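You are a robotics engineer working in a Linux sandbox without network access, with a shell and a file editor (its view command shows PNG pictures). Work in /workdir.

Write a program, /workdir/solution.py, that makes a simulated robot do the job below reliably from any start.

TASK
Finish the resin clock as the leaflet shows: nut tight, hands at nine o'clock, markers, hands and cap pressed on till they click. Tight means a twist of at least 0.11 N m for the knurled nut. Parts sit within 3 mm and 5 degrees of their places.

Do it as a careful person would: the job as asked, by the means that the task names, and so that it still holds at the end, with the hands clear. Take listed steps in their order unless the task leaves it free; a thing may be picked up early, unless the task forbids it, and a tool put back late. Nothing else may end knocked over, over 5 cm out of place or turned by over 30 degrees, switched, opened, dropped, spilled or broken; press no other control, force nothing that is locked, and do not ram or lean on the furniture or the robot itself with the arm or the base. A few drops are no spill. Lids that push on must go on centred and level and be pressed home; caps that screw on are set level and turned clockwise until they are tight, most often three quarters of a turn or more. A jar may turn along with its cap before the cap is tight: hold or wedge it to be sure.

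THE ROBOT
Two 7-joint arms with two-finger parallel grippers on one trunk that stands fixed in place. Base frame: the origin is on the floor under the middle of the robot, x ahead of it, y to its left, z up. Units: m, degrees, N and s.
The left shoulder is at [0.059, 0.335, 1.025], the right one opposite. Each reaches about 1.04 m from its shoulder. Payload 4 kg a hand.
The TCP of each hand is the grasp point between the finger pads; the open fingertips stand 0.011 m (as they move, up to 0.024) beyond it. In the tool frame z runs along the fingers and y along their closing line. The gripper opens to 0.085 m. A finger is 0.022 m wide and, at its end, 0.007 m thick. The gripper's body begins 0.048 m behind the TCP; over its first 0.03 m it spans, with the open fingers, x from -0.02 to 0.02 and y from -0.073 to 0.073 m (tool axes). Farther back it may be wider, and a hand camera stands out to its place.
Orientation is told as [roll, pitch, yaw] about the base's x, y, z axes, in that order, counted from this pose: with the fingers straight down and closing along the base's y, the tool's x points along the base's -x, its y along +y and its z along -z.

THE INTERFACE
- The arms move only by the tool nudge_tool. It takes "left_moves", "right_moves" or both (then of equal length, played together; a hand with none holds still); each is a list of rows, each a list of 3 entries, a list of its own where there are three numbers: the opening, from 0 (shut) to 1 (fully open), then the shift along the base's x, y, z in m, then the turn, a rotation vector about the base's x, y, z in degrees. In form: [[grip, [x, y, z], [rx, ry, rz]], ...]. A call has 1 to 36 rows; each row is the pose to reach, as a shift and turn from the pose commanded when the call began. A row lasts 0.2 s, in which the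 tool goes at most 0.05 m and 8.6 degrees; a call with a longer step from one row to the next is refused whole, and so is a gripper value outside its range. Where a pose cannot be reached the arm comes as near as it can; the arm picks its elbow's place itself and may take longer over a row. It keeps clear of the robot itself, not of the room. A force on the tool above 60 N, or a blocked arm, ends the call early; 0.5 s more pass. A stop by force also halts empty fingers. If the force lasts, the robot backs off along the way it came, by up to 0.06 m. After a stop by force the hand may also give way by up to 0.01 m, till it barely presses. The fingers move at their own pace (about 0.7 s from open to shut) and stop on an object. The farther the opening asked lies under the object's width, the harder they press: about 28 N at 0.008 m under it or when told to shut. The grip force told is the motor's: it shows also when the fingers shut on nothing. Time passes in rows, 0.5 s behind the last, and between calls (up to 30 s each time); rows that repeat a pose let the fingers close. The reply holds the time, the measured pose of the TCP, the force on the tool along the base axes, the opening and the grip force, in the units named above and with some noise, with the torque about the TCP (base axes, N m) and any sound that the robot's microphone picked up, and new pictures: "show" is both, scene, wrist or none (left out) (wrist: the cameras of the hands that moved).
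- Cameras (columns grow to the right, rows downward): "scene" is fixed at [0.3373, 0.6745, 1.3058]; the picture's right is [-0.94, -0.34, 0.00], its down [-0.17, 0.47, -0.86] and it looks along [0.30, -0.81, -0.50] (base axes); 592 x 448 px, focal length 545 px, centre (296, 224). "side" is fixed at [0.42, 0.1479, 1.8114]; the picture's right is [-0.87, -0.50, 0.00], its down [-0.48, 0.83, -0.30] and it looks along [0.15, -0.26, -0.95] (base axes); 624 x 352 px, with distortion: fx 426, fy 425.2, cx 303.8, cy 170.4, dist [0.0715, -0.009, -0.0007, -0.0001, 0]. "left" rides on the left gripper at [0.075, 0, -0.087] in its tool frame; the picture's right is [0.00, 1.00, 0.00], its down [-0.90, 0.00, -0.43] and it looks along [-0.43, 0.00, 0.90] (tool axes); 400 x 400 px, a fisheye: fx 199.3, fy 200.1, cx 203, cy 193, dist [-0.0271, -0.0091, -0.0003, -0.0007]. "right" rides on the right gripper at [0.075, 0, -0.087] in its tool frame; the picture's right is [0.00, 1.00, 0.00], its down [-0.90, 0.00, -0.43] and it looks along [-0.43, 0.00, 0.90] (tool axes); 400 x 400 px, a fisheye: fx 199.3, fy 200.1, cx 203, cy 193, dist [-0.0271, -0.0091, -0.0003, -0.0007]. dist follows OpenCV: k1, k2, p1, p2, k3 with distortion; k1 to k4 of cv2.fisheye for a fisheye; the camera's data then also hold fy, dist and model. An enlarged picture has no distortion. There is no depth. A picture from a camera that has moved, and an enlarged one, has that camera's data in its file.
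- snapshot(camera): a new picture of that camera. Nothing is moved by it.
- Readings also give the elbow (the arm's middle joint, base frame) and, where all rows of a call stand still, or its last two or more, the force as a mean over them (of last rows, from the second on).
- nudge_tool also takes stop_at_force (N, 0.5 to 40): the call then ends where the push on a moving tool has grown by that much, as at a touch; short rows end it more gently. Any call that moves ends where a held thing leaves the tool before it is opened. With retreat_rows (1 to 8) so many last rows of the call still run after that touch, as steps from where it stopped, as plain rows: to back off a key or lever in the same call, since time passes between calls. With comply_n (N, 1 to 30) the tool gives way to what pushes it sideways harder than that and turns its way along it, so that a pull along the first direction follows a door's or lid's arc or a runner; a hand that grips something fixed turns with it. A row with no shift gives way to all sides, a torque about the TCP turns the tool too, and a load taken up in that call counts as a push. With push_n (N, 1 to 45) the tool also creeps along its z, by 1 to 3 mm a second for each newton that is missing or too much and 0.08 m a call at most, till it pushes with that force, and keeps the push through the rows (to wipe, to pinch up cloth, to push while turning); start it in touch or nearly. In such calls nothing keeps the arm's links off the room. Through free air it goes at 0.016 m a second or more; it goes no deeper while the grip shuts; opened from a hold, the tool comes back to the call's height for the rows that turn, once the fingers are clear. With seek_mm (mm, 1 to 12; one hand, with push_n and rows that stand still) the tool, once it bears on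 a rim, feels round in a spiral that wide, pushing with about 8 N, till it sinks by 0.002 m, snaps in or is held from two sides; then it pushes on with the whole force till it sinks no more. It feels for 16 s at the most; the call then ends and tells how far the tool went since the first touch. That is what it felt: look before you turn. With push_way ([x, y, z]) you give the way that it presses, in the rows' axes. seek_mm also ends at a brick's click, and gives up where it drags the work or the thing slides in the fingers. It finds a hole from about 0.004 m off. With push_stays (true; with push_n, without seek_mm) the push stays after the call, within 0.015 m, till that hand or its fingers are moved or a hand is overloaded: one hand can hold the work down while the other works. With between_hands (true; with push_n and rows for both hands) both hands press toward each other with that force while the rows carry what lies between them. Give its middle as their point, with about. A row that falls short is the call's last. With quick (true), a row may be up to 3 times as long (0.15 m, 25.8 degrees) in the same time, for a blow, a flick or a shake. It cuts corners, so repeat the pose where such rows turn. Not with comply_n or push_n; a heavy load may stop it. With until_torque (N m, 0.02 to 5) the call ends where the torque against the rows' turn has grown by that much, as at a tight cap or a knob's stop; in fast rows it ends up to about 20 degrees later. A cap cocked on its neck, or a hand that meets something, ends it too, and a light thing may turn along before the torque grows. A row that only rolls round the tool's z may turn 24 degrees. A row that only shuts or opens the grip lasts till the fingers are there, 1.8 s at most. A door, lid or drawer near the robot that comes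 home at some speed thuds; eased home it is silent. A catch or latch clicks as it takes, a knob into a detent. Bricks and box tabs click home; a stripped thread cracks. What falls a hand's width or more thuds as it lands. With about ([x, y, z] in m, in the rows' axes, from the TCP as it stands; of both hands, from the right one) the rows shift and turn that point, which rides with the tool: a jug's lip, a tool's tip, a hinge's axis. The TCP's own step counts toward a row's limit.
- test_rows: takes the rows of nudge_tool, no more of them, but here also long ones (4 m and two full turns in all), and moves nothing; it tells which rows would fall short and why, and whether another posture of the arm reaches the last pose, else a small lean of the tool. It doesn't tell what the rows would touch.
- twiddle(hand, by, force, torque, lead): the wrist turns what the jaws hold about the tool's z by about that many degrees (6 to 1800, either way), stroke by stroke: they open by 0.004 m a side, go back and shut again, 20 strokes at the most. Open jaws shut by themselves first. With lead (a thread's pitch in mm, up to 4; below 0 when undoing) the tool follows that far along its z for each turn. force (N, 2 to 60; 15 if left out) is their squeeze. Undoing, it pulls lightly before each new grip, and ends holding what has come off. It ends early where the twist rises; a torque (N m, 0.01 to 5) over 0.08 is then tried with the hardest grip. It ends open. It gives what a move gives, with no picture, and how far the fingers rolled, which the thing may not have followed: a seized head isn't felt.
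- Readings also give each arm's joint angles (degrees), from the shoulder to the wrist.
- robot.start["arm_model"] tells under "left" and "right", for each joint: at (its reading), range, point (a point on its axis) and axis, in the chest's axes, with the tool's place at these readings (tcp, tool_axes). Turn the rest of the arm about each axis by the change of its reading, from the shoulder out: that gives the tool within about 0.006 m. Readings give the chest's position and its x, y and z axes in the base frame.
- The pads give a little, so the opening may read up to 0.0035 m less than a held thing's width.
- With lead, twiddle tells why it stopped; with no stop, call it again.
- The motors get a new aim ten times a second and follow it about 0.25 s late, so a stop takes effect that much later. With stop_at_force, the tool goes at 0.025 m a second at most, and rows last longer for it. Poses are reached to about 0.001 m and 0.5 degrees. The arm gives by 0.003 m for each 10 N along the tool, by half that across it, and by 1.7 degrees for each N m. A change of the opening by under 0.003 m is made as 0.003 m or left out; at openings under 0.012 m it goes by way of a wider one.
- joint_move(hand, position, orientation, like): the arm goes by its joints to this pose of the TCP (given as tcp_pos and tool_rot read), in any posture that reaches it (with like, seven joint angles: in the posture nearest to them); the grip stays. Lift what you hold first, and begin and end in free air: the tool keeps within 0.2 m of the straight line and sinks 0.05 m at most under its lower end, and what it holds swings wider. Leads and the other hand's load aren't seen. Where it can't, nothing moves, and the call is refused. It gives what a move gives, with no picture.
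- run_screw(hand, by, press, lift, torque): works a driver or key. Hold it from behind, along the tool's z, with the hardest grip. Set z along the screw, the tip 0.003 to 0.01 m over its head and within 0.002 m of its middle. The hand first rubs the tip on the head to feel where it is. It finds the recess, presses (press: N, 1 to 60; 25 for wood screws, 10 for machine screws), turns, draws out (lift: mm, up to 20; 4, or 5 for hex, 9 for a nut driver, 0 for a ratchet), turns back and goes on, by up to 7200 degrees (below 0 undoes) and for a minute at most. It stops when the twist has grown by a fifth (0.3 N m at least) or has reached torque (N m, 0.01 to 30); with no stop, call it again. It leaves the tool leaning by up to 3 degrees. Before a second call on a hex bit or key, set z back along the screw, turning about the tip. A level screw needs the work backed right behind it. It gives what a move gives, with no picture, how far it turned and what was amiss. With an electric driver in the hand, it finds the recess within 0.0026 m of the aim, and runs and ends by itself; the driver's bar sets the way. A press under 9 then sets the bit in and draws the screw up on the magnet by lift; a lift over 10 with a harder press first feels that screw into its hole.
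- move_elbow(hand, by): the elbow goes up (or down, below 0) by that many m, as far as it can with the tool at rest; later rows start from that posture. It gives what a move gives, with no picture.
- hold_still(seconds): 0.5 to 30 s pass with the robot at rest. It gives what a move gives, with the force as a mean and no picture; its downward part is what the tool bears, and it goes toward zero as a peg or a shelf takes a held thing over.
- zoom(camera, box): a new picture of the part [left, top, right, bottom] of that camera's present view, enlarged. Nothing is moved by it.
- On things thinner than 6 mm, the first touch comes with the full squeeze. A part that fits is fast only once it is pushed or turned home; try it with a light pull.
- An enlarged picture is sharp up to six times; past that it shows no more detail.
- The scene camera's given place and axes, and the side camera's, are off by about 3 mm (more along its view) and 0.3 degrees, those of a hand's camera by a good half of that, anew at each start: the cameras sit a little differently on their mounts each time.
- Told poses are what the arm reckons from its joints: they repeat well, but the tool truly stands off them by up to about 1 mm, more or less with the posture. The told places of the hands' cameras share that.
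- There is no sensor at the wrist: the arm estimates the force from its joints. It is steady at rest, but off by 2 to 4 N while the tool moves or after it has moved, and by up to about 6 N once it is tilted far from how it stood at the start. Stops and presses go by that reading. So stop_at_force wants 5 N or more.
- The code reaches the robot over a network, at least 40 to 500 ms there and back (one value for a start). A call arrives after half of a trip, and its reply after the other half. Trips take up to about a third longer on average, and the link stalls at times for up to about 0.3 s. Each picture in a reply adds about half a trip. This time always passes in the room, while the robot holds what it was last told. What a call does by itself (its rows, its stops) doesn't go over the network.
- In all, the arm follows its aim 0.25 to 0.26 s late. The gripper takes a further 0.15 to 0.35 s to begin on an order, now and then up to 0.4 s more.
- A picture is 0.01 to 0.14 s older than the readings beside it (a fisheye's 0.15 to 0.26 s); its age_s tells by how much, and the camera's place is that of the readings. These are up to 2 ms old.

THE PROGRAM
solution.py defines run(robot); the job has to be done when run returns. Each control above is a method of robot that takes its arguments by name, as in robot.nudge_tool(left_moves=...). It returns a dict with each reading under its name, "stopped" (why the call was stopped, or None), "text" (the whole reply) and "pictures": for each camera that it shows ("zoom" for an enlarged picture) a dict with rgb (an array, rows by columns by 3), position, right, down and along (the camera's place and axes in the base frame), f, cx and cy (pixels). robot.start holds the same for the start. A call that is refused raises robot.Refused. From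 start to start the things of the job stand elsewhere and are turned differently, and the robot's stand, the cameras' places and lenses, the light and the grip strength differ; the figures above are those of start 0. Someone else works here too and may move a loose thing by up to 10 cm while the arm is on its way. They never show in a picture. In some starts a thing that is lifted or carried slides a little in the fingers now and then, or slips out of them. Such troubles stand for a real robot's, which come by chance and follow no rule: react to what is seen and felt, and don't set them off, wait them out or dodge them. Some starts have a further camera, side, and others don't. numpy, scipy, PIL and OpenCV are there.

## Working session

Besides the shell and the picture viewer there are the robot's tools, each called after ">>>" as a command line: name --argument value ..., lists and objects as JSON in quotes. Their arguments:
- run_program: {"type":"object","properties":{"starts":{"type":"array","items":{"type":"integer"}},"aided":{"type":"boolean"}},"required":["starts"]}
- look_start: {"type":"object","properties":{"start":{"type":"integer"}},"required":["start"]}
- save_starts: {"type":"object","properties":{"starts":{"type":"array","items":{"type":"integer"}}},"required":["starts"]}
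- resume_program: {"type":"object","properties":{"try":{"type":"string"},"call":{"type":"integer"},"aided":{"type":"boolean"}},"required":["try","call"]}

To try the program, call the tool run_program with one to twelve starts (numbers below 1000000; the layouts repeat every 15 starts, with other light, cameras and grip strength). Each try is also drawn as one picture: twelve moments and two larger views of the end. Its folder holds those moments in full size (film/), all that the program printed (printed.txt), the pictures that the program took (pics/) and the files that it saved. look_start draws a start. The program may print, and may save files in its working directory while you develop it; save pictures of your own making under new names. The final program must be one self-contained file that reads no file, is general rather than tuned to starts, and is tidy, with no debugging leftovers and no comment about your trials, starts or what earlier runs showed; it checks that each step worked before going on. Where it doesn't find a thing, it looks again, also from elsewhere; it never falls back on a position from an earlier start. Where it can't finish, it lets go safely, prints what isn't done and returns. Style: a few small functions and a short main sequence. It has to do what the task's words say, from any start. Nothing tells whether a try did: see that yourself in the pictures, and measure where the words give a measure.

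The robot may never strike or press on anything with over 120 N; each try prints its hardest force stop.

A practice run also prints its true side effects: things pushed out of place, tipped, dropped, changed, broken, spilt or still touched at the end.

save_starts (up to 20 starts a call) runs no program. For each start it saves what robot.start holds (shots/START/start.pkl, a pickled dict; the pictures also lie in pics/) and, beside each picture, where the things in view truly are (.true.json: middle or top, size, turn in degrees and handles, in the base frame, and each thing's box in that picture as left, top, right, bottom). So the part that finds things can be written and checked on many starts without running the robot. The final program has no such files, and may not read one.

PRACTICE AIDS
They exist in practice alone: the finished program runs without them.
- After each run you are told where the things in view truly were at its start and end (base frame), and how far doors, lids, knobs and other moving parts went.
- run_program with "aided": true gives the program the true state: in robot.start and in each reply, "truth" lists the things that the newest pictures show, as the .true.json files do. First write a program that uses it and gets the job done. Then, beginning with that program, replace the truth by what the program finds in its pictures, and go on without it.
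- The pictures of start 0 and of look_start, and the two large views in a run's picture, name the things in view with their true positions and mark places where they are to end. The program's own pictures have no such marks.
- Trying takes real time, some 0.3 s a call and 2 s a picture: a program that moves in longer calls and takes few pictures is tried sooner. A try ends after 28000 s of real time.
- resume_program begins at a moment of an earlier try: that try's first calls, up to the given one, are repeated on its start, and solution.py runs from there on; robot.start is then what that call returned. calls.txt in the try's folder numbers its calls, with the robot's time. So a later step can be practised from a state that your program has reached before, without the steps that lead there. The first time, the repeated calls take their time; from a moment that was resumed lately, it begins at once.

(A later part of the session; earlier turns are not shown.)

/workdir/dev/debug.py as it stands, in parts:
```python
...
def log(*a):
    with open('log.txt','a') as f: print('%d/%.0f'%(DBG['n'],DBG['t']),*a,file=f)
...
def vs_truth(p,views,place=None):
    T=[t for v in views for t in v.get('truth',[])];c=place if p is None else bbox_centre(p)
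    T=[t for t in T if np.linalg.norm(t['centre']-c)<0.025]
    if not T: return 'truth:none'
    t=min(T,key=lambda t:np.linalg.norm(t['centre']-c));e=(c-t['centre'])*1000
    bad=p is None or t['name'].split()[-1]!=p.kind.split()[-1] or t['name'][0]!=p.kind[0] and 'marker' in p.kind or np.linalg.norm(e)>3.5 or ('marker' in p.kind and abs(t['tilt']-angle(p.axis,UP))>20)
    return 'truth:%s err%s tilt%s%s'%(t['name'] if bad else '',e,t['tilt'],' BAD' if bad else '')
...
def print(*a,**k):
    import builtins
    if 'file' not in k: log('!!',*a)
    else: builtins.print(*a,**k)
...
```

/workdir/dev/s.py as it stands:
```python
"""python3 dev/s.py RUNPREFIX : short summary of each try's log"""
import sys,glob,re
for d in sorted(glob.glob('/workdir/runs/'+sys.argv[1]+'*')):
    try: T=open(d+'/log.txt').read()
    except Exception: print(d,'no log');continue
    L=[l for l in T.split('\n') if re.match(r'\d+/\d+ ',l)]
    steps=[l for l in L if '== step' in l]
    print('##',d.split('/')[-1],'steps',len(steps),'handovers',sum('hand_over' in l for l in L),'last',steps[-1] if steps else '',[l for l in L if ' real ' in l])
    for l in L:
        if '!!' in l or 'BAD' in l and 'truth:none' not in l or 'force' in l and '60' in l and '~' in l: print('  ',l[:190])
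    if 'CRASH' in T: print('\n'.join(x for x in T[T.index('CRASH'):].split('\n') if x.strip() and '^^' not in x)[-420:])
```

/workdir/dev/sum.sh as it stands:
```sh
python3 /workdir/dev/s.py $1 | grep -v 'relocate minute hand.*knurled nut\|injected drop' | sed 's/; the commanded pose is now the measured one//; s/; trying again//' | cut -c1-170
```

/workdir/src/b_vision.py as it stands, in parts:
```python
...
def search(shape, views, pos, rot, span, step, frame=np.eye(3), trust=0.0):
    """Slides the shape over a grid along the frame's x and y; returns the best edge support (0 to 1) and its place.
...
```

>>> run_program --starts '[206,207,208,209,210,211]' --aided false

```text
start 206: the program ran to its end; ended at 1774 s after 902 calls; force stops 0; side effects: none; picture: runs/040_start206/film.png
truly, at the start (base frame, m): centre disc middle [0.785, 0.08, 0.762], turned -90.0 degrees; brass washer middle [0.785, 0.15, 0.761], turned -90.0 degrees; brass marker middle [0.589, -0.567, 0.75], turned -117.0 degrees; brass marker middle [0.63, -0.435, 0.766], turned -90.0 degrees; brass marker middle [0.583, -0.395, 0.762], turned 111.0 degrees; brass marker middle [0.554, -0.299, 0.762], turned -50.0 degrees; white marker middle [0.695, 0.075, 0.765], turned -90.0 degrees; white marker middle [0.695, 0.125, 0.765], turned -90.0 degrees; white marker middle [0.695, 0.175, 0.765], turned -90.0 degrees; white marker middle [0.657, 0.316, 0.749], turned 148.0 degrees; white marker middle [0.594, 0.074, 0.759], turned 160.0 degrees; white marker middle [0.534, 0.113, 0.747], turned -83.0 degrees; white marker middle [0.54, 0.191, 0.749], turned 53.0 degrees; white marker middle [0.654, 0.193, 0.759], turned 19.0 degrees; knurled nut middle [0.736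, 0.213, 0.756], turned -151.0 degrees; hour hand middle [0.705, -0.374, 0.763], turned 90.0 degrees
truly, at the end (base frame, m): centre disc middle [0.73, -0.13, 0.776], turned -106.0 degrees; brass washer middle [0.73, -0.13, 0.78], turned -126.0 degrees; brass marker middle [0.622, -0.13, 0.776], turned 76.0 degrees; brass marker middle [0.838, -0.13, 0.776], turned -65.0 degrees; brass marker middle [0.73, -0.022, 0.776], turned 123.0 degrees; brass marker middle [0.73, -0.238, 0.776], turned -44.0 degrees; white marker middle [0.784, -0.037, 0.775], turned -95.0 degrees; white marker middle [0.637, -0.076, 0.775], turned -107.0 degrees; white marker middle [0.676, -0.037, 0.775], turned -107.0 degrees; white marker middle [0.824, -0.076, 0.775], turned -61.0 degrees; white marker middle [0.676, -0.224, 0.775], turned 130.0 degrees; white marker middle [0.784, -0.224, 0.775], turned 109.0 degrees; white marker middle [0.824, -0.184, 0.775], turned 66.0 degrees; white marker middle [0.637, -0.184, 0.775], turned 135.0 degrees; knurled nut middle [0.73, -0.13, 0.785], turned 158.0 degrees; hour hand middle [0.73, -0.108, 0.793], turned -90.0 degrees

start 207: the program ran to its end; ended at 1798 s after 802 calls; force stops 0; side effects: none; picture: runs/040_start207/film.png
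truly, at the start (base frame, m): centre disc middle [0.785, 0.13, 0.762], turned -90.0 degrees; brass washer middle [0.785, 0.2, 0.761], turned -90.0 degrees; brass marker middle [0.633, -0.466, 0.762], turned 2.0 degrees; brass marker middle [0.593, -0.357, 0.762], turned -165.0 degrees; brass marker middle [0.591, -0.314, 0.762], turned -114.0 degrees; brass marker middle [0.629, -0.246, 0.762], turned 2.0 degrees; white marker middle [0.695, 0.125, 0.765], turned -90.0 degrees; white marker middle [0.657, 0.163, 0.759], turned -49.0 degrees; white marker middle [0.695, 0.225, 0.765], turned -90.0 degrees; white marker middle [0.744, 0.242, 0.759], turned -126.0 degrees; white marker middle [0.61, 0.073, 0.759], turned -69.0 degrees; white marker middle [0.599, 0.156, 0.759], turned -44.0 degrees; white marker middle [0.63, 0.225, 0.765], turned -90.0 degrees; white marker middle [0.577, 0.241, 0.759], turned -99.0 degrees; knurled nut middle [0.686, 0.361, 0.744], turned 85.0 degrees; hour hand middle [0.705, -0.324, 0.763], turned 90.0 degrees
truly, at the end (base frame, m): centre disc middle [0.731, -0.08, 0.776], turned -104.0 degrees; brass washer middle [0.731, -0.081, 0.78], turned -123.0 degrees; brass marker middle [0.622, -0.08, 0.776], turned 109.0 degrees; brass marker middle [0.838, -0.08, 0.776], turned -145.0 degrees; brass marker middle [0.73, -0.188, 0.776], turned -103.0 degrees; brass marker middle [0.73, 0.028, 0.776], turned -70.0 degrees; white marker middle [0.637, -0.026, 0.775], turned -104.0 degrees; white marker middle [0.824, -0.026, 0.775], turned 110.0 degrees; white marker middle [0.676, 0.013, 0.775], turned -108.0 degrees; white marker middle [0.637, -0.134, 0.775], turned 111.0 degrees; white marker middle [0.676, -0.174, 0.775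], turned 111.0 degrees; white marker middle [0.824, -0.134, 0.775], turned 118.0 degrees; white marker middle [0.784, 0.013, 0.775], turned -103.0 degrees; white marker middle [0.784, -0.174, 0.775], turned 93.0 degrees; knurled nut middle [0.73, -0.08, 0.785], turned 33.0 degrees; hour hand middle [0.73, -0.058, 0.793], turned -90.0 degrees

start 208: the program ran to its end; ended at 1850 s after 912 calls; force stops 0; side effects: none; picture: runs/040_start208/film.png
truly, at the start (base frame, m): 
truly, at the end (base frame, m): centre disc middle [0.731, -0.129, 0.776], turned -107.0 degrees; brass washer middle [0.731, -0.13, 0.78], turned -126.0 degrees; brass marker middle [0.622, -0.13, 0.776], turned -71.0 degrees; brass marker middle [0.73, -0.021, 0.776], turned 72.0 degrees; brass marker middle [0.838, -0.129, 0.776], turned -41.0 degrees; brass marker middle [0.731, -0.237, 0.776], turned 28.0 degrees; white marker middle [0.676, -0.036, 0.775], turned -99.0 degrees; white marker middle [0.824, -0.075, 0.775], turned 98.0 degrees; white marker middle [0.637, -0.076, 0.775], turned 104.0 degrees; white marker middle [0.637, -0.184, 0.775], turned 97.0 degrees; white marker middle [0.676, -0.223, 0.775], turned 91.0 degrees; white marker middle [0.784, -0.036, 0.775], turned 103.0 degrees; white marker middle [0.824, -0.183, 0.775], turned 86.0 degrees; white marker middle [0.784, -0.223, 0.775], turned 89.0 degrees; knurled nut middle [0.73, -0.129, 0.785], turned 85.0 degrees; hour hand middle [0.73, -0.107, 0.793], turned -89.0 degrees

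start 209: the program ran to its end; ended at 1774 s after 854 calls; force stops 0; side effects: none; picture: runs/040_start209/film.png
truly, at the start (base frame, m): centre disc middle [0.785, 0.23, 0.762], turned -90.0 degrees; brass washer middle [0.785, 0.3, 0.761], turned -90.0 degrees; brass marker middle [0.581, -0.376, 0.762], turned 81.0 degrees; brass marker middle [0.556, -0.305, 0.762], turned -159.0 degrees; brass marker middle [0.606, -0.252, 0.762], turned 6.0 degrees; brass marker middle [0.575, -0.197, 0.762], turned -169.0 degrees; white marker middle [0.695, 0.225, 0.765], turned -90.0 degrees; white marker middle [0.695, 0.275, 0.765], turned -90.0 degrees; white marker middle [0.695, 0.325, 0.765], turned -90.0 degrees; white marker middle [0.671, 0.392, 0.759], turned -117.0 degrees; white marker middle [0.536, 0.164, 0.747], turned -173.0 degrees; white marker middle [0.579, 0.304, 0.759], turned -57.0 degrees; white marker middle [0.63, 0.325, 0.765], turned -90.0 degrees; white marker middle [0.616, 0.446, 0.749], turned 49.0 degrees; knurled nut middle [0.734, 0.344, 0.756], turned -39.0 degrees; hour hand middle [0.705, -0.224, 0.763], turned 90.0 degrees
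truly, at the end (base frame, m): centre disc middle [0.731, 0.019, 0.776], turned -106.0 degrees; brass washer middle [0.731, 0.019, 0.78], turned -113.0 degrees; brass marker middle [0.622, 0.02, 0.776], turned 117.0 degrees; brass marker middle [0.73, -0.088, 0.776], turned -142.0 degrees; brass marker middle [0.73, 0.128, 0.776], turned 39.0 degrees; brass marker middle [0.838, 0.02, 0.776], turned -160.0 degrees; white marker middle [0.637, 0.074, 0.775], turned -105.0 degrees; white marker middle [0.676, 0.114, 0.775], turned -104.0 degrees; white marker middle [0.824, 0.074, 0.775], turned -108.0 degrees; white marker middle [0.637, -0.034, 0.775], turned 107.0 degrees; white marker middle [0.824, -0.034, 0.775], turned -119.0 degrees; white marker middle [0.784, -0.074, 0.775], turned 121.0 degrees; white marker middle [0.784, 0.114, 0.775], turned -107.0 degrees; white marker middle [0.676, -0.074, 0.775], turned -88.0 degrees; knurled nut middle [0.73, 0.02, 0.785], turned -79.0 degrees; hour hand middle [0.729, 0.042, 0.793], turned -87.0 degrees

start 210: the program ran to its end; ended at 2231 s after 1155 calls; force stops 0; side effects: none; picture: runs/040_start210/film.png
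truly, at the start (base frame, m): centre disc middle [0.785, 0.08, 0.762], turned -90.0 degrees; brass washer middle [0.785, 0.15, 0.761], turned -90.0 degrees; brass marker middle [0.626, -0.579, 0.75], turned 168.0 degrees; brass marker middle [0.599, -0.509, 0.762], turned -171.0 degrees; brass marker middle [0.527, -0.411, 0.75], turned 78.0 degrees; brass marker middle [0.603, -0.321, 0.762], turned 97.0 degrees; white marker middle [0.695, 0.075, 0.765], turned -90.0 degrees; white marker middle [0.695, 0.125, 0.765], turned -90.0 degrees; white marker middle [0.741, 0.158, 0.759], turned 72.0 degrees; white marker middle [0.664, 0.213, 0.759], turned 54.0 degrees; white marker middle [0.557, 0.07, 0.759], turned 84.0 degrees; white marker middle [0.555, 0.103, 0.759], turned -16.0 degrees; white marker middle [0.606, 0.18, 0.759], turned 42.0 degrees; white marker middle [0.59, 0.243, 0.759], turned 70.0 degrees; knurled nut middle [0.769, 0.28, 0.75], turned -3.0 degrees; hour hand middle [0.705, -0.374, 0.763], turned 90.0 degrees
truly, at the end (base frame, m): centre disc middle [0.719, -0.135, 0.776], turned -107.0 degrees; brass washer middle [0.719, -0.136, 0.78], turned -127.0 degrees; brass marker middle [0.611, -0.136, 0.776], turned -149.0 degrees; brass marker middle [0.827, -0.135, 0.776], turned -164.0 degrees; brass marker middle [0.718, -0.027, 0.776], turned 52.0 degrees; brass marker middle [0.719, -0.243, 0.776], turned 109.0 degrees; white marker middle [0.625, -0.082, 0.775], turned -103.0 degrees; white marker middle [0.664, -0.042, 0.775], turned -102.0 degrees; white marker middle [0.625, -0.19, 0.775], turned 94.0 degrees; white marker middle [0.772, -0.041, 0.775], turned -19.0 degrees; white marker middle [0.812, -0.189, 0.775], turned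 103.0 degrees; white marker middle [0.665, -0.229, 0.775], turned 116.0 degrees; white marker middle [0.812, -0.081, 0.775], turned 104.0 degrees; white marker middle [0.773, -0.228, 0.775], turned 90.0 degrees; knurled nut middle [0.719, -0.135, 0.785], turned -162.0 degrees; hour hand middle [0.718, -0.113, 0.793], turned -89.0 degrees

start 211: the program ran to its end; ended at 1595 s after 835 calls; force stops 0; side effects: none; picture: runs/040_start211/film.png
truly, at the start (base frame, m): centre disc middle [0.785, 0.08, 0.762], turned -90.0 degrees; brass washer middle [0.785, 0.15, 0.761], turned -90.0 degrees; brass marker middle [0.641, -0.553, 0.75], turned 177.0 degrees; brass marker middle [0.589, -0.451, 0.762], turned 115.0 degrees; brass marker middle [0.562, -0.379, 0.762], turned -127.0 degrees; brass marker middle [0.563, -0.319, 0.762], turned 143.0 degrees; white marker middle [0.695, 0.075, 0.765], turned -90.0 degrees; white marker middle [0.716, 0.109, 0.759], turned 68.0 degrees; white marker middle [0.747, 0.159, 0.759], turned -8.0 degrees; white marker middle [0.723, 0.236, 0.759], turned -154.0 degrees; white marker middle [0.65, 0.051, 0.759], turned 63.0 degrees; white marker middle [0.583, 0.093, 0.759], turned 23.0 degrees; white marker middle [0.657, 0.193, 0.759], turned -137.0 degrees; white marker middle [0.63, 0.225, 0.765], turned -90.0 degrees; knurled nut middle [0.765, 0.212, 0.756], turned 146.0 degrees; hour hand middle [0.705, -0.374, 0.763], turned 90.0 degrees
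truly, at the end (base frame, m): centre disc middle [0.73, -0.13, 0.776], turned -107.0 degrees; brass washer middle [0.731, -0.13, 0.78], turned -126.0 degrees; brass marker middle [0.731, -0.022, 0.776], turned -93.0 degrees; brass marker middle [0.622, -0.13, 0.776], turned 147.0 degrees; brass marker middle [0.838, -0.13, 0.776], turned -108.0 degrees; brass marker middle [0.73, -0.238, 0.776], turned 149.0 degrees; white marker middle [0.637, -0.076, 0.775], turned -103.0 degrees; white marker middle [0.785, -0.036, 0.775], turned 143.0 degrees; white marker middle [0.824, -0.076, 0.775], turned 88.0 degrees; white marker middle [0.676, -0.223, 0.775], turned 80.0 degrees; white marker middle [0.824, -0.184, 0.775], turned 121.0 degrees; white marker middle [0.784, -0.224, 0.775], turned 124.0 degrees; white marker middle [0.637, -0.184, 0.775], turned 92.0 degrees; white marker middle [0.677, -0.036, 0.775], turned -110.0 degrees; knurled nut middle [0.73, -0.13, 0.785], turned 102.0 degrees; hour hand middle [0.73, -0.108, 0.793], turned -90.0 degrees
```

```bash
cd /workdir; sh dev/sum.sh 040; grep -c 'out of reach' runs/040*/log.txt; for d in runs/040*; do grep 'relocate minute hand\|relocate hour hand' $d/log.txt | awk '{k=$3; last[k]=$0} END{for(k in last) print last[k]}' | grep -o '\(hour\|minute\).*yaw[-0-9.]*' | tr '\n' ' '; echo; done
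```

```text
## 040_start206 steps 18 handovers 7 last 871/1723 == step cap 1 ['902/1774 real 2339 s, cpu 94, rss 321']
   164/277 !! brass marker: stopped in row 5 (right hand): the held thing left the tool
   182/304 !! brass marker: stopped in row 4 (right hand): the held thing left the tool
   486/838 !! white marker: the white marker has moved
   901/1770 !! The clock is finished.
## 040_start207 steps 18 handovers 6 last 771/1738 == step cap 1 ['802/1797 real 2212 s, cpu 81, rss 317']
   553/1100 !! white marker: the fingers met something on their way to the white marker
   800/1792 !! The clock is finished.
## 040_start208 steps 18 handovers 10 last 882/1800 == step cap 1 ['912/1850 real 2306 s, cpu 89, rss 322']
   911/1846 !! The clock is finished.
## 040_start209 steps 18 handovers 4 last 808/1691 == step cap 1 ['854/1774 real 2328 s, cpu 95, rss 317']
   260/474 !! brass marker: stopped in row 3 (right hand): the held thing left the tool
   539/994 !! white marker: the white marker has moved
   853/1770 !! The clock is finished.
## 040_start210 steps 17 handovers 9 last 838/1629 == step minute hand 1 ['1155/2231 real 2866 s, cpu 146, rss 317']
   205/334 !! brass marker: stopped in row 2 (right hand): the held thing left the tool
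   387/641 !! white marker: stopped in row 5 (left hand): the held thing left the tool
   647/1099 !! white marker: stopped in row 5 (left hand): the held thing left the tool
   871/1685 !! minute hand: stopped in row 3 (right hand): the held thing left the tool
   920/1772 !! minute hand: the minute hand does not click home
   939/1799 !! minute hand: stopped in row 1 (right hand): the held thing left the tool
   988/1888 !! minute hand: the minute hand does not click home
   1001/1908 !! minute hand: stopped in row 3 (right hand): the held thing left the tool
   1068/2024 !! minute hand: the minute hand is not on its seat
   1096/2090 !! minute hand: the fingers met something on their way to the minute hand
   1152/2225 !! minute hand: the fingers met something on their way to the minute hand
   1152/2225 !! Stopped: too many setbacks with the minute hand. Not done: minute hand, cap.
## 040_start211 steps 18 handovers 7 last 789/1525 == step cap 1 ['835/1595 real 2171 s, cpu 78, rss 318']
   834/1592 !! The clock is finished.
runs/040_start206/log.txt:0
runs/040_start207/log.txt:0
runs/040_start208/log.txt:0
runs/040_start209/log.txt:0
runs/040_start210/log.txt:0
runs/040_start211/log.txt:0
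hour hand [ 730.1 -129.8  792.8]U m0.68 yaw90.2 minute hand [ 730.3 -130.1  800.1]U m0.70 yaw-0.4 
hour hand [730.0 -79.6 793.1]U m0.69 yaw90.6 minute hand [730.1 -79.8 799.9]U m0.71 yaw-1.4 
hour hand [ 730.3 -128.4  793.1]U m0.70 yaw91.1 minute hand [ 730.4 -128.8  799.3]U m0.71 yaw-0.1 
hour hand [730.6  19.6 793.3]U m0.70 yaw92.9 minute hand [731.2  19.3 799.5]U m0.66 yaw0.6 
hour hand [ 730.1 -130.1  792.6]U m0.69 yaw90.7 minute hand [ 722.1 -124.3  795.8]L50/t22 m0.59 yaw-3.4 
hour hand [ 731.7 -130.1  793.7]U m0.68 yaw90.5 minute hand [ 731.8 -130.0  801.0]U m0.68 yaw0.4 
```

```bash
cd /workdir; sed -n '/== step minute/,$p' runs/040_start210/log.txt | grep -v 'take_stock\|stock done\|go_home' | sed 's/truth:none//; s/; the commanded.*//' | cut -c1-150 | head -100
```

```text
838/1629 == step minute hand 1
838/1629 pick right minute hand [ 769.3 -351.8  759.7]U m0.77 yaw-90.1 twist -90 lean 14 open 28 rise -1.0 
841/1636   relocate minute hand [ 770.1 -351.3  759.7]U m0.81 yaw-90.1 shift [ 0.8  0.4 -0.0] turn 0.0 
844/1642   take right off [ 0.2 -0.6 -0.1] w18.0 F [-0.3 -0.7  0.4]
847/1647   seat [ 730.0 -130.1  773.8] shift [-0.2 -0.2 -0.0] m0.82
848/1647   relocate minute hand [ 705.2 -154.3  818.5]U m0.60 yaw7.9 shift [-0.2 -0.0 -0.2] turn 0.8 
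852/1655   mate tries 1 at [ 0.8  0.2 23.4] lean 17
857/1662   relocate minute hand [ 730.2 -130.3  797.2]U m0.64 yaw3.3 shift [-0.7 -0.4  0.3] turn 0.0 
869/1683     ~ nudge_tool heard: snap
871/1685     ~ nudge_tool stopped in row 3 (right hand): the held thing left the tool
871/1685 !! minute hand: stopped in row 3 (right hand): the held thing left the tool
881/1705 identify [ 730.2 -129.9] minute hand [ 729.6 -130.8  798.2]U m0.77 yaw-0.8 
881/1705 identify LEAN [ 730.2 -129.9] minute hand [ 729.4 -130.4  797.7]U m0.71 yaw-1.0 
881/1705 pick right minute hand [ 729.6 -130.8  798.2]U m0.77 yaw-0.8 twist -20 lean 14 open 28 rise 1.0 
883/1710   relocate minute hand [ 729.6 -130.3  798.2]U m0.68 yaw-0.9 shift [0.0 0.5 0.1] turn 0.0 
886/1716   take right off [-0.2  0.1  0.0] w18.0 F [-0.6  1.5 -0.5]
889/1720   seat [ 725.9 -133.1  773.8] shift [-4.3 -3.2 -0.0] m0.51
890/1720   relocate minute hand [ 706.6 -155.7  817.9]U m0.61 yaw-0.3 shift [ 1.1 -0.0 -0.0] turn 1.4 
894/1728   mate tries 1 at [ 0.4 -0.4 25.0] lean 14
899/1736   relocate minute hand [ 725.5 -133.3  800.1]U m0.70 yaw-0.0 shift [-0.8  0.3  3.3] turn 0.0 
906/1748   press 26 excess 0.2 
913/1760   press 33 excess 0.3 
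920/1772   press 40 excess 0.5 
920/1772 !! minute hand: the minute hand does not click home; trying again
927/1780 identify [ 730.2 -129.9] minute hand [ 725.2 -133.6  798.4]U m0.77 yaw0.1 
927/1780 identify LEAN [ 730.2 -129.9] minute hand [ 725.2 -133.4  798.1]U m0.70 yaw0.1 
927/1780 pick right minute hand [ 725.2 -133.6  798.4]U m0.77 yaw0.1 twist -15 lean 27 open 28 rise 1.0 
929/1785   relocate minute hand [ 725.3 -133.6  798.5]U m0.65 yaw-0.0 shift [0.1 0.0 0.1] turn 0.0 
932/1791   take right off [ 0.1 -0.1 -0.2] w18.0 F [ 0.1 -1.3 -1.5]
935/1795   seat [ 730.2 -129.9  773.8] shift [0.0 0.0 0.0] m0.44
936/1795   relocate minute hand [ 706.8 -156.7  817.3]U m0.61 yaw0.2 shift [ 0.4 -0.1 -0.1] turn 0.8 
939/1799     ~ nudge_tool stopped in row 1 (right hand): the held thing left the tool
939/1799   mate tries 1 at [ 1.1  0.6 44.8] lean 27
939/1799 !! minute hand: stopped in row 1 (right hand): the held thing left the tool
949/1820 identify [ 730.2 -129.9] minute hand [ 731.9 -130.4  797.8]U m0.77 yaw-1.4 
949/1820 identify LEAN [ 730.2 -129.9] minute hand [ 731.7 -130.6  798.3]U m0.71 yaw-1.5 
949/1820 pick right minute hand [ 731.9 -130.4  797.8]U m0.77 yaw-1.4 twist -20 lean 15 open 28 rise 1.0 
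951/1826   relocate minute hand [ 732.1 -130.2  797.9]U m0.67 yaw-1.6 shift [0.2 0.2 0.1] turn 0.0 
954/1832   take right off [ 0.2 -0.0  0.1] w18.0 F [ 1.0  1.4 -1.3]
957/1836   seat [ 725.7 -133.2  773.8] shift [-4.5 -3.3 -0.0] m0.41
958/1836   relocate minute hand [ 706.7 -156.0  818.6]U m0.61 yaw0.0 shift [ 0.7 -0.0 -0.0] turn 1.1 
962/1843   mate tries 1 at [-0.1  1.0 24.3] lean 14
967/1851   relocate minute hand [ 724.7 -132.1  799.5]U m0.72 yaw-0.2 shift [-0.9  0.1  2.7] turn 0.0 
974/1865   press 26 excess 0.2 
981/1876   press 33 excess 0.4 
988/1888   press 40 excess 0.5 
988/1888 !! minute hand: the minute hand does not click home; trying again
995/1896 identify [ 730.2 -129.9] minute hand [ 724.1 -132.3  798.4]U m0.78 yaw-0.1 
995/1896 identify LEAN [ 730.2 -129.9] minute hand [ 724.3 -132.1  798.2]U m0.71 yaw-0.2 
995/1896 pick right minute hand [ 724.1 -132.3  798.4]U m0.78 yaw-0.1 twist -15 lean 24 open 28 rise 1.0 
997/1901   relocate minute hand [ 724.7 -132.1  798.5]U m0.64 yaw-0.1 shift [0.6 0.2 0.1] turn 0.0 
1000/1907   take right off [-0.6  0.4 -0.6] w18.0 F [-0.7  1.6 -2.4]
1001/1908     ~ nudge_tool stopped in row 3 (right hand): the held thing left the tool
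1001/1908 !! minute hand: stopped in row 3 (right hand): the held thing left the tool
1008/1916 identify [ 730.2 -129.9] minute hand [ 720.3 -133.2  801.3]U m0.63 yaw-5.7 
1008/1916 identify LEAN [ 730.2 -129.9] minute hand [ 719.2 -132.1  795.1]L84/t113 m0.65 yaw-4.0 
1008/1916 drag right minute hand [ 719.2 -132.1  795.1]L84/t113 m0.65 yaw-4.0 facing 0 lean 0
1021/1946 identify [ 730.2 -129.9] minute hand [ 720.4 -131.9  797.0]U m0.65 yaw-4.3 
1021/1946 identify LEAN [ 730.2 -129.9] minute hand [ 719.0 -132.1  794.3]L84/t108 m0.63 yaw-4.6 
1021/1946 pick right minute hand [ 720.4 -131.9  797.0]U m0.65 yaw-4.3 twist -19 lean 36 open 28 rise 1.0 
1024/1953   relocate minute hand [ 720.0 -135.0  797.1]U m0.60 yaw-0.6 shift [-0.4 -3.1  0.1] turn 0.0 
1027/1959   take right off [-0.2  0.3  0.5] w18.0 F [-0.3 -3.2 -3.2]
1028/1960     ~ nudge_tool heard: pop
1030/1962   seat [ 730.2 -129.9  773.8] shift [0.0 0.0 0.0] m0.24
1031/1962   relocate minute hand [ 705.7 -156.0  818.2]U m0.66 yaw-1.0 shift [ 0.1  0.0 -0.0] turn 2.7 
1035/1969   mate tries 1 at [ 1.6  1.0 22.1] lean 34
1040/1976   relocate minute hand [ 732.8 -128.1  800.7]U m0.67 yaw-2.4 shift [1.0 0.7 3.9] turn 0.0 
1054/2000   press 26 excess -1.1 
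1061/2012   press 33 excess -1.2 
1068/2024   press 40 excess -3.5 
1068/2024 !! minute hand: the minute hand is not on its seat; trying again
1077/2042 identify [ 730.2 -129.9] minute hand [ 728.0 -126.0  795.6]U m0.59 yaw-11.3 
1077/2042 identify LEAN [ 730.2 -129.9] minute hand [ 727.4 -125.1  794.4]L75/t25 m0.67 yaw-7.2 
1077/2042 drag right minute hand [ 727.4 -125.1  794.4]L75/t25 m0.67 yaw-7.2 facing -75 lean 0
1090/2076 identify [ 730.2 -129.9] minute hand [ 727.5 -126.2  795.6]U m0.60 yaw-11.0 
1090/2076 identify LEAN [ 730.2 -129.9] minute hand [ 727.1 -126.3  795.6]L72/t25 m0.71 yaw-6.2 
1090/2076 pick right minute hand [ 727.1 -126.3  795.6]L72/t25 m0.71 yaw-6.2 twist -22 lean 33 open 28 rise 1.0 
1093/2085   relocate minute hand [ 726.8 -125.9  795.7]L73/t25 m0.59 yaw-6.0 shift [-0.2  0.3  0.1] turn 0.1 
1096/2090   take right off [ -0.1  -0.3 -21.4] w27.9 F [ 0.4 -0.5 -3.0]
1096/2090 !! minute hand: the fingers met something on their way to the minute hand; trying again
1106/2111 identify [ 730.2 -129.9] minute hand [ 727.9 -125.7  796.0]U m0.60 yaw-11.3 
1106/2111 identify LEAN [ 730.2 -129.9] minute hand [ 722.7 -121.1  794.0]L-99/t97 m0.63 yaw-8.6 
1106/2111 drag right minute hand [ 722.7 -121.1  794.0]L-99/t97 m0.63 yaw-8.6 facing 105 lean 0
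1119/2143 identify [ 730.2 -129.9] minute hand [ 724.6 -126.5  797.8]U m0.58 yaw-11.6 
1119/2143 identify LEAN [ 730.2 -129.9] minute hand [ 722.8 -120.8  794.0]L-99/t96 m0.62 yaw-8.8 
1119/2143 drag right minute hand [ 722.8 -120.8  794.0]L-99/t96 m0.62 yaw-8.8 facing 105 lean 0
1132/2175 identify [ 730.2 -129.9] minute hand [ 727.9 -125.1  796.1]U m0.61 yaw-9.6 
1132/2175 identify LEAN [ 730.2 -129.9] minute hand [ 728.0 -124.6  795.4]L72/t22 m0.70 yaw-4.6 
1132/2175 drag right minute hand [ 728.0 -124.6  795.4]L72/t22 m0.70 yaw-4.6 facing -75 lean 0
1146/2211 identify [ 730.2 -129.9] minute hand [ 721.3 -126.0  796.8]U m0.60 yaw-8.1 
1146/2211 identify LEAN [ 730.2 -129.9] minute hand [ 721.9 -124.0  795.7]L50/t22 m0.73 yaw-3.2 
1146/2211 pick right minute hand [ 721.9 -124.0  795.7]L50/t22 m0.73 yaw-3.2 twist -44 lean 28 open 28 rise 1.0 
1149/2219   relocate minute hand [ 722.1 -124.3  795.8]L50/t22 m0.59 yaw-3.4 shift [ 0.2 -0.3  0.1] turn 0.1 
1152/2225   take right off [  0.0   0.4 -19.3] w27.9 F [-0.4  0.1 -2.4]
1152/2225 !! minute hand: the fingers met something on their way to the minute hand; trying again
1152/2225 !! Stopped: too many setbacks with the minute hand. Not done: minute hand, cap.
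1155/2231 real 2866 s, cpu 146, rss 317
```

```bash
cd /workdir; python3 - <<'E'
import glob,re
for d in sorted(glob.glob('runs/03[6-9]*')+glob.glob('runs/04*')):
    try: T=open(d+'/log.txt').read()
    except: continue
    out=[]
    for kind,off in(('hour hand',90),('minute hand',0)):
        m=re.search(r'== step %s(.*?)(== step|\Z)'%kind,T,re.S)
        if not m: continue
        s=[];on=False
        for l in m.group(1).split('\n'):
            if 'mate tries' in l: on=True;s.append('M'+re.search(r'([\d.]+)\] lean',l).group(1));continue
            if not on: continue
            r=re.search(r'relocate %s.*yaw([-\d.]+)'%kind,l)
            if r: s.append('%.1f'%(float(r.group(1))-off))
            elif 'heard' in l: s.append(l.split('heard:')[1].strip()[:5])
            elif ' press ' in l: s.append('P'+l.split('press ')[1][:2])
            elif '!!' in l: s.append('!!');break
        out.append(' '.join(s))
    if out: print(d[5:],' | '.join(out))
E
grep -h heard runs/0[34]*/log.txt | sed 's/.*heard:/heard:/; s/|.*//' | sort | uniq -c | sort -rn | head
```

```text
036_start33 M17.0 -0.4 snap P26 0.2 | M24.2 -1.3 snap P26 -0.8
036_start44 M18.3 -0.4 P26 snap P33 -5.1 pop snap P26 -0.5 | M25.0 -1.0 snap P26 -0.5
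036_start48 M18.0 -0.3 snap P26 -0.4 | M25.4 -0.9 snap P26 0.6
036_start49 M17.6 0.5 snap P26 -0.1 | M25.1 -0.3 snap P26 1.2
036_start51 M17.7 0.0 snap P26 0.6 | M24.7 0.2 snap P26 0.1
036_start59 M21.3 snap 0.9 P26 0.7 | M24.4 -0.3 snap P26 0.9
037_start200 M23.1 snap 0.8 P26 0.9 | M24.4 snap 0.4 P26 0.4
037_start201 M17.6 1.0 snap P26 1.2 | M24.3 1.7 snap P26 -6.5 pop snap P26 1.2
037_start202 M17.5 1.4 snap P26 1.1 | 
037_start203 M17.5 0.6 snap P26 0.6 | M24.7 0.1 snap P26 0.5
037_start204 M17.1 1.0 snap P26 1.4 | M23.8 0.2 snap P26 -0.5
037_start205 M22.5 snap 0.6 P26 0.6 | M24.3 0.8 snap P26 0.9
039_start202 M16.9 1.2 snap P26 1.2 | M25.1 0.9 snap P26 1.3
039_start34 M18.4 1.6 snap P26 0.4 | M25.0 -0.3 snap P26 -0.5
040_start206 M18.0 0.3 snap P26 0.2 | M24.6 snap -0.4 P26 -0.4
040_start207 M16.9 0.5 snap P26 0.6 | M24.1 -0.1 snap P26 -1.4
040_start208 M17.4 1.1 snap P26 1.1 | M24.0 snap -0.1 P26 -0.1
040_start209 M16.7 0.6 P26 snap P33 2.9 | M24.0 -0.1 snap P26 0.6
040_start210 M17.0 0.6 snap P26 0.7 | M23.4 3.3 snap !!
040_start211 M17.6 0.4 snap P26 0.5 | M25.2 -0.2 snap P26 0.4
    342 heard: snap
      6 heard: pop
      1 heard: snap, snap
```

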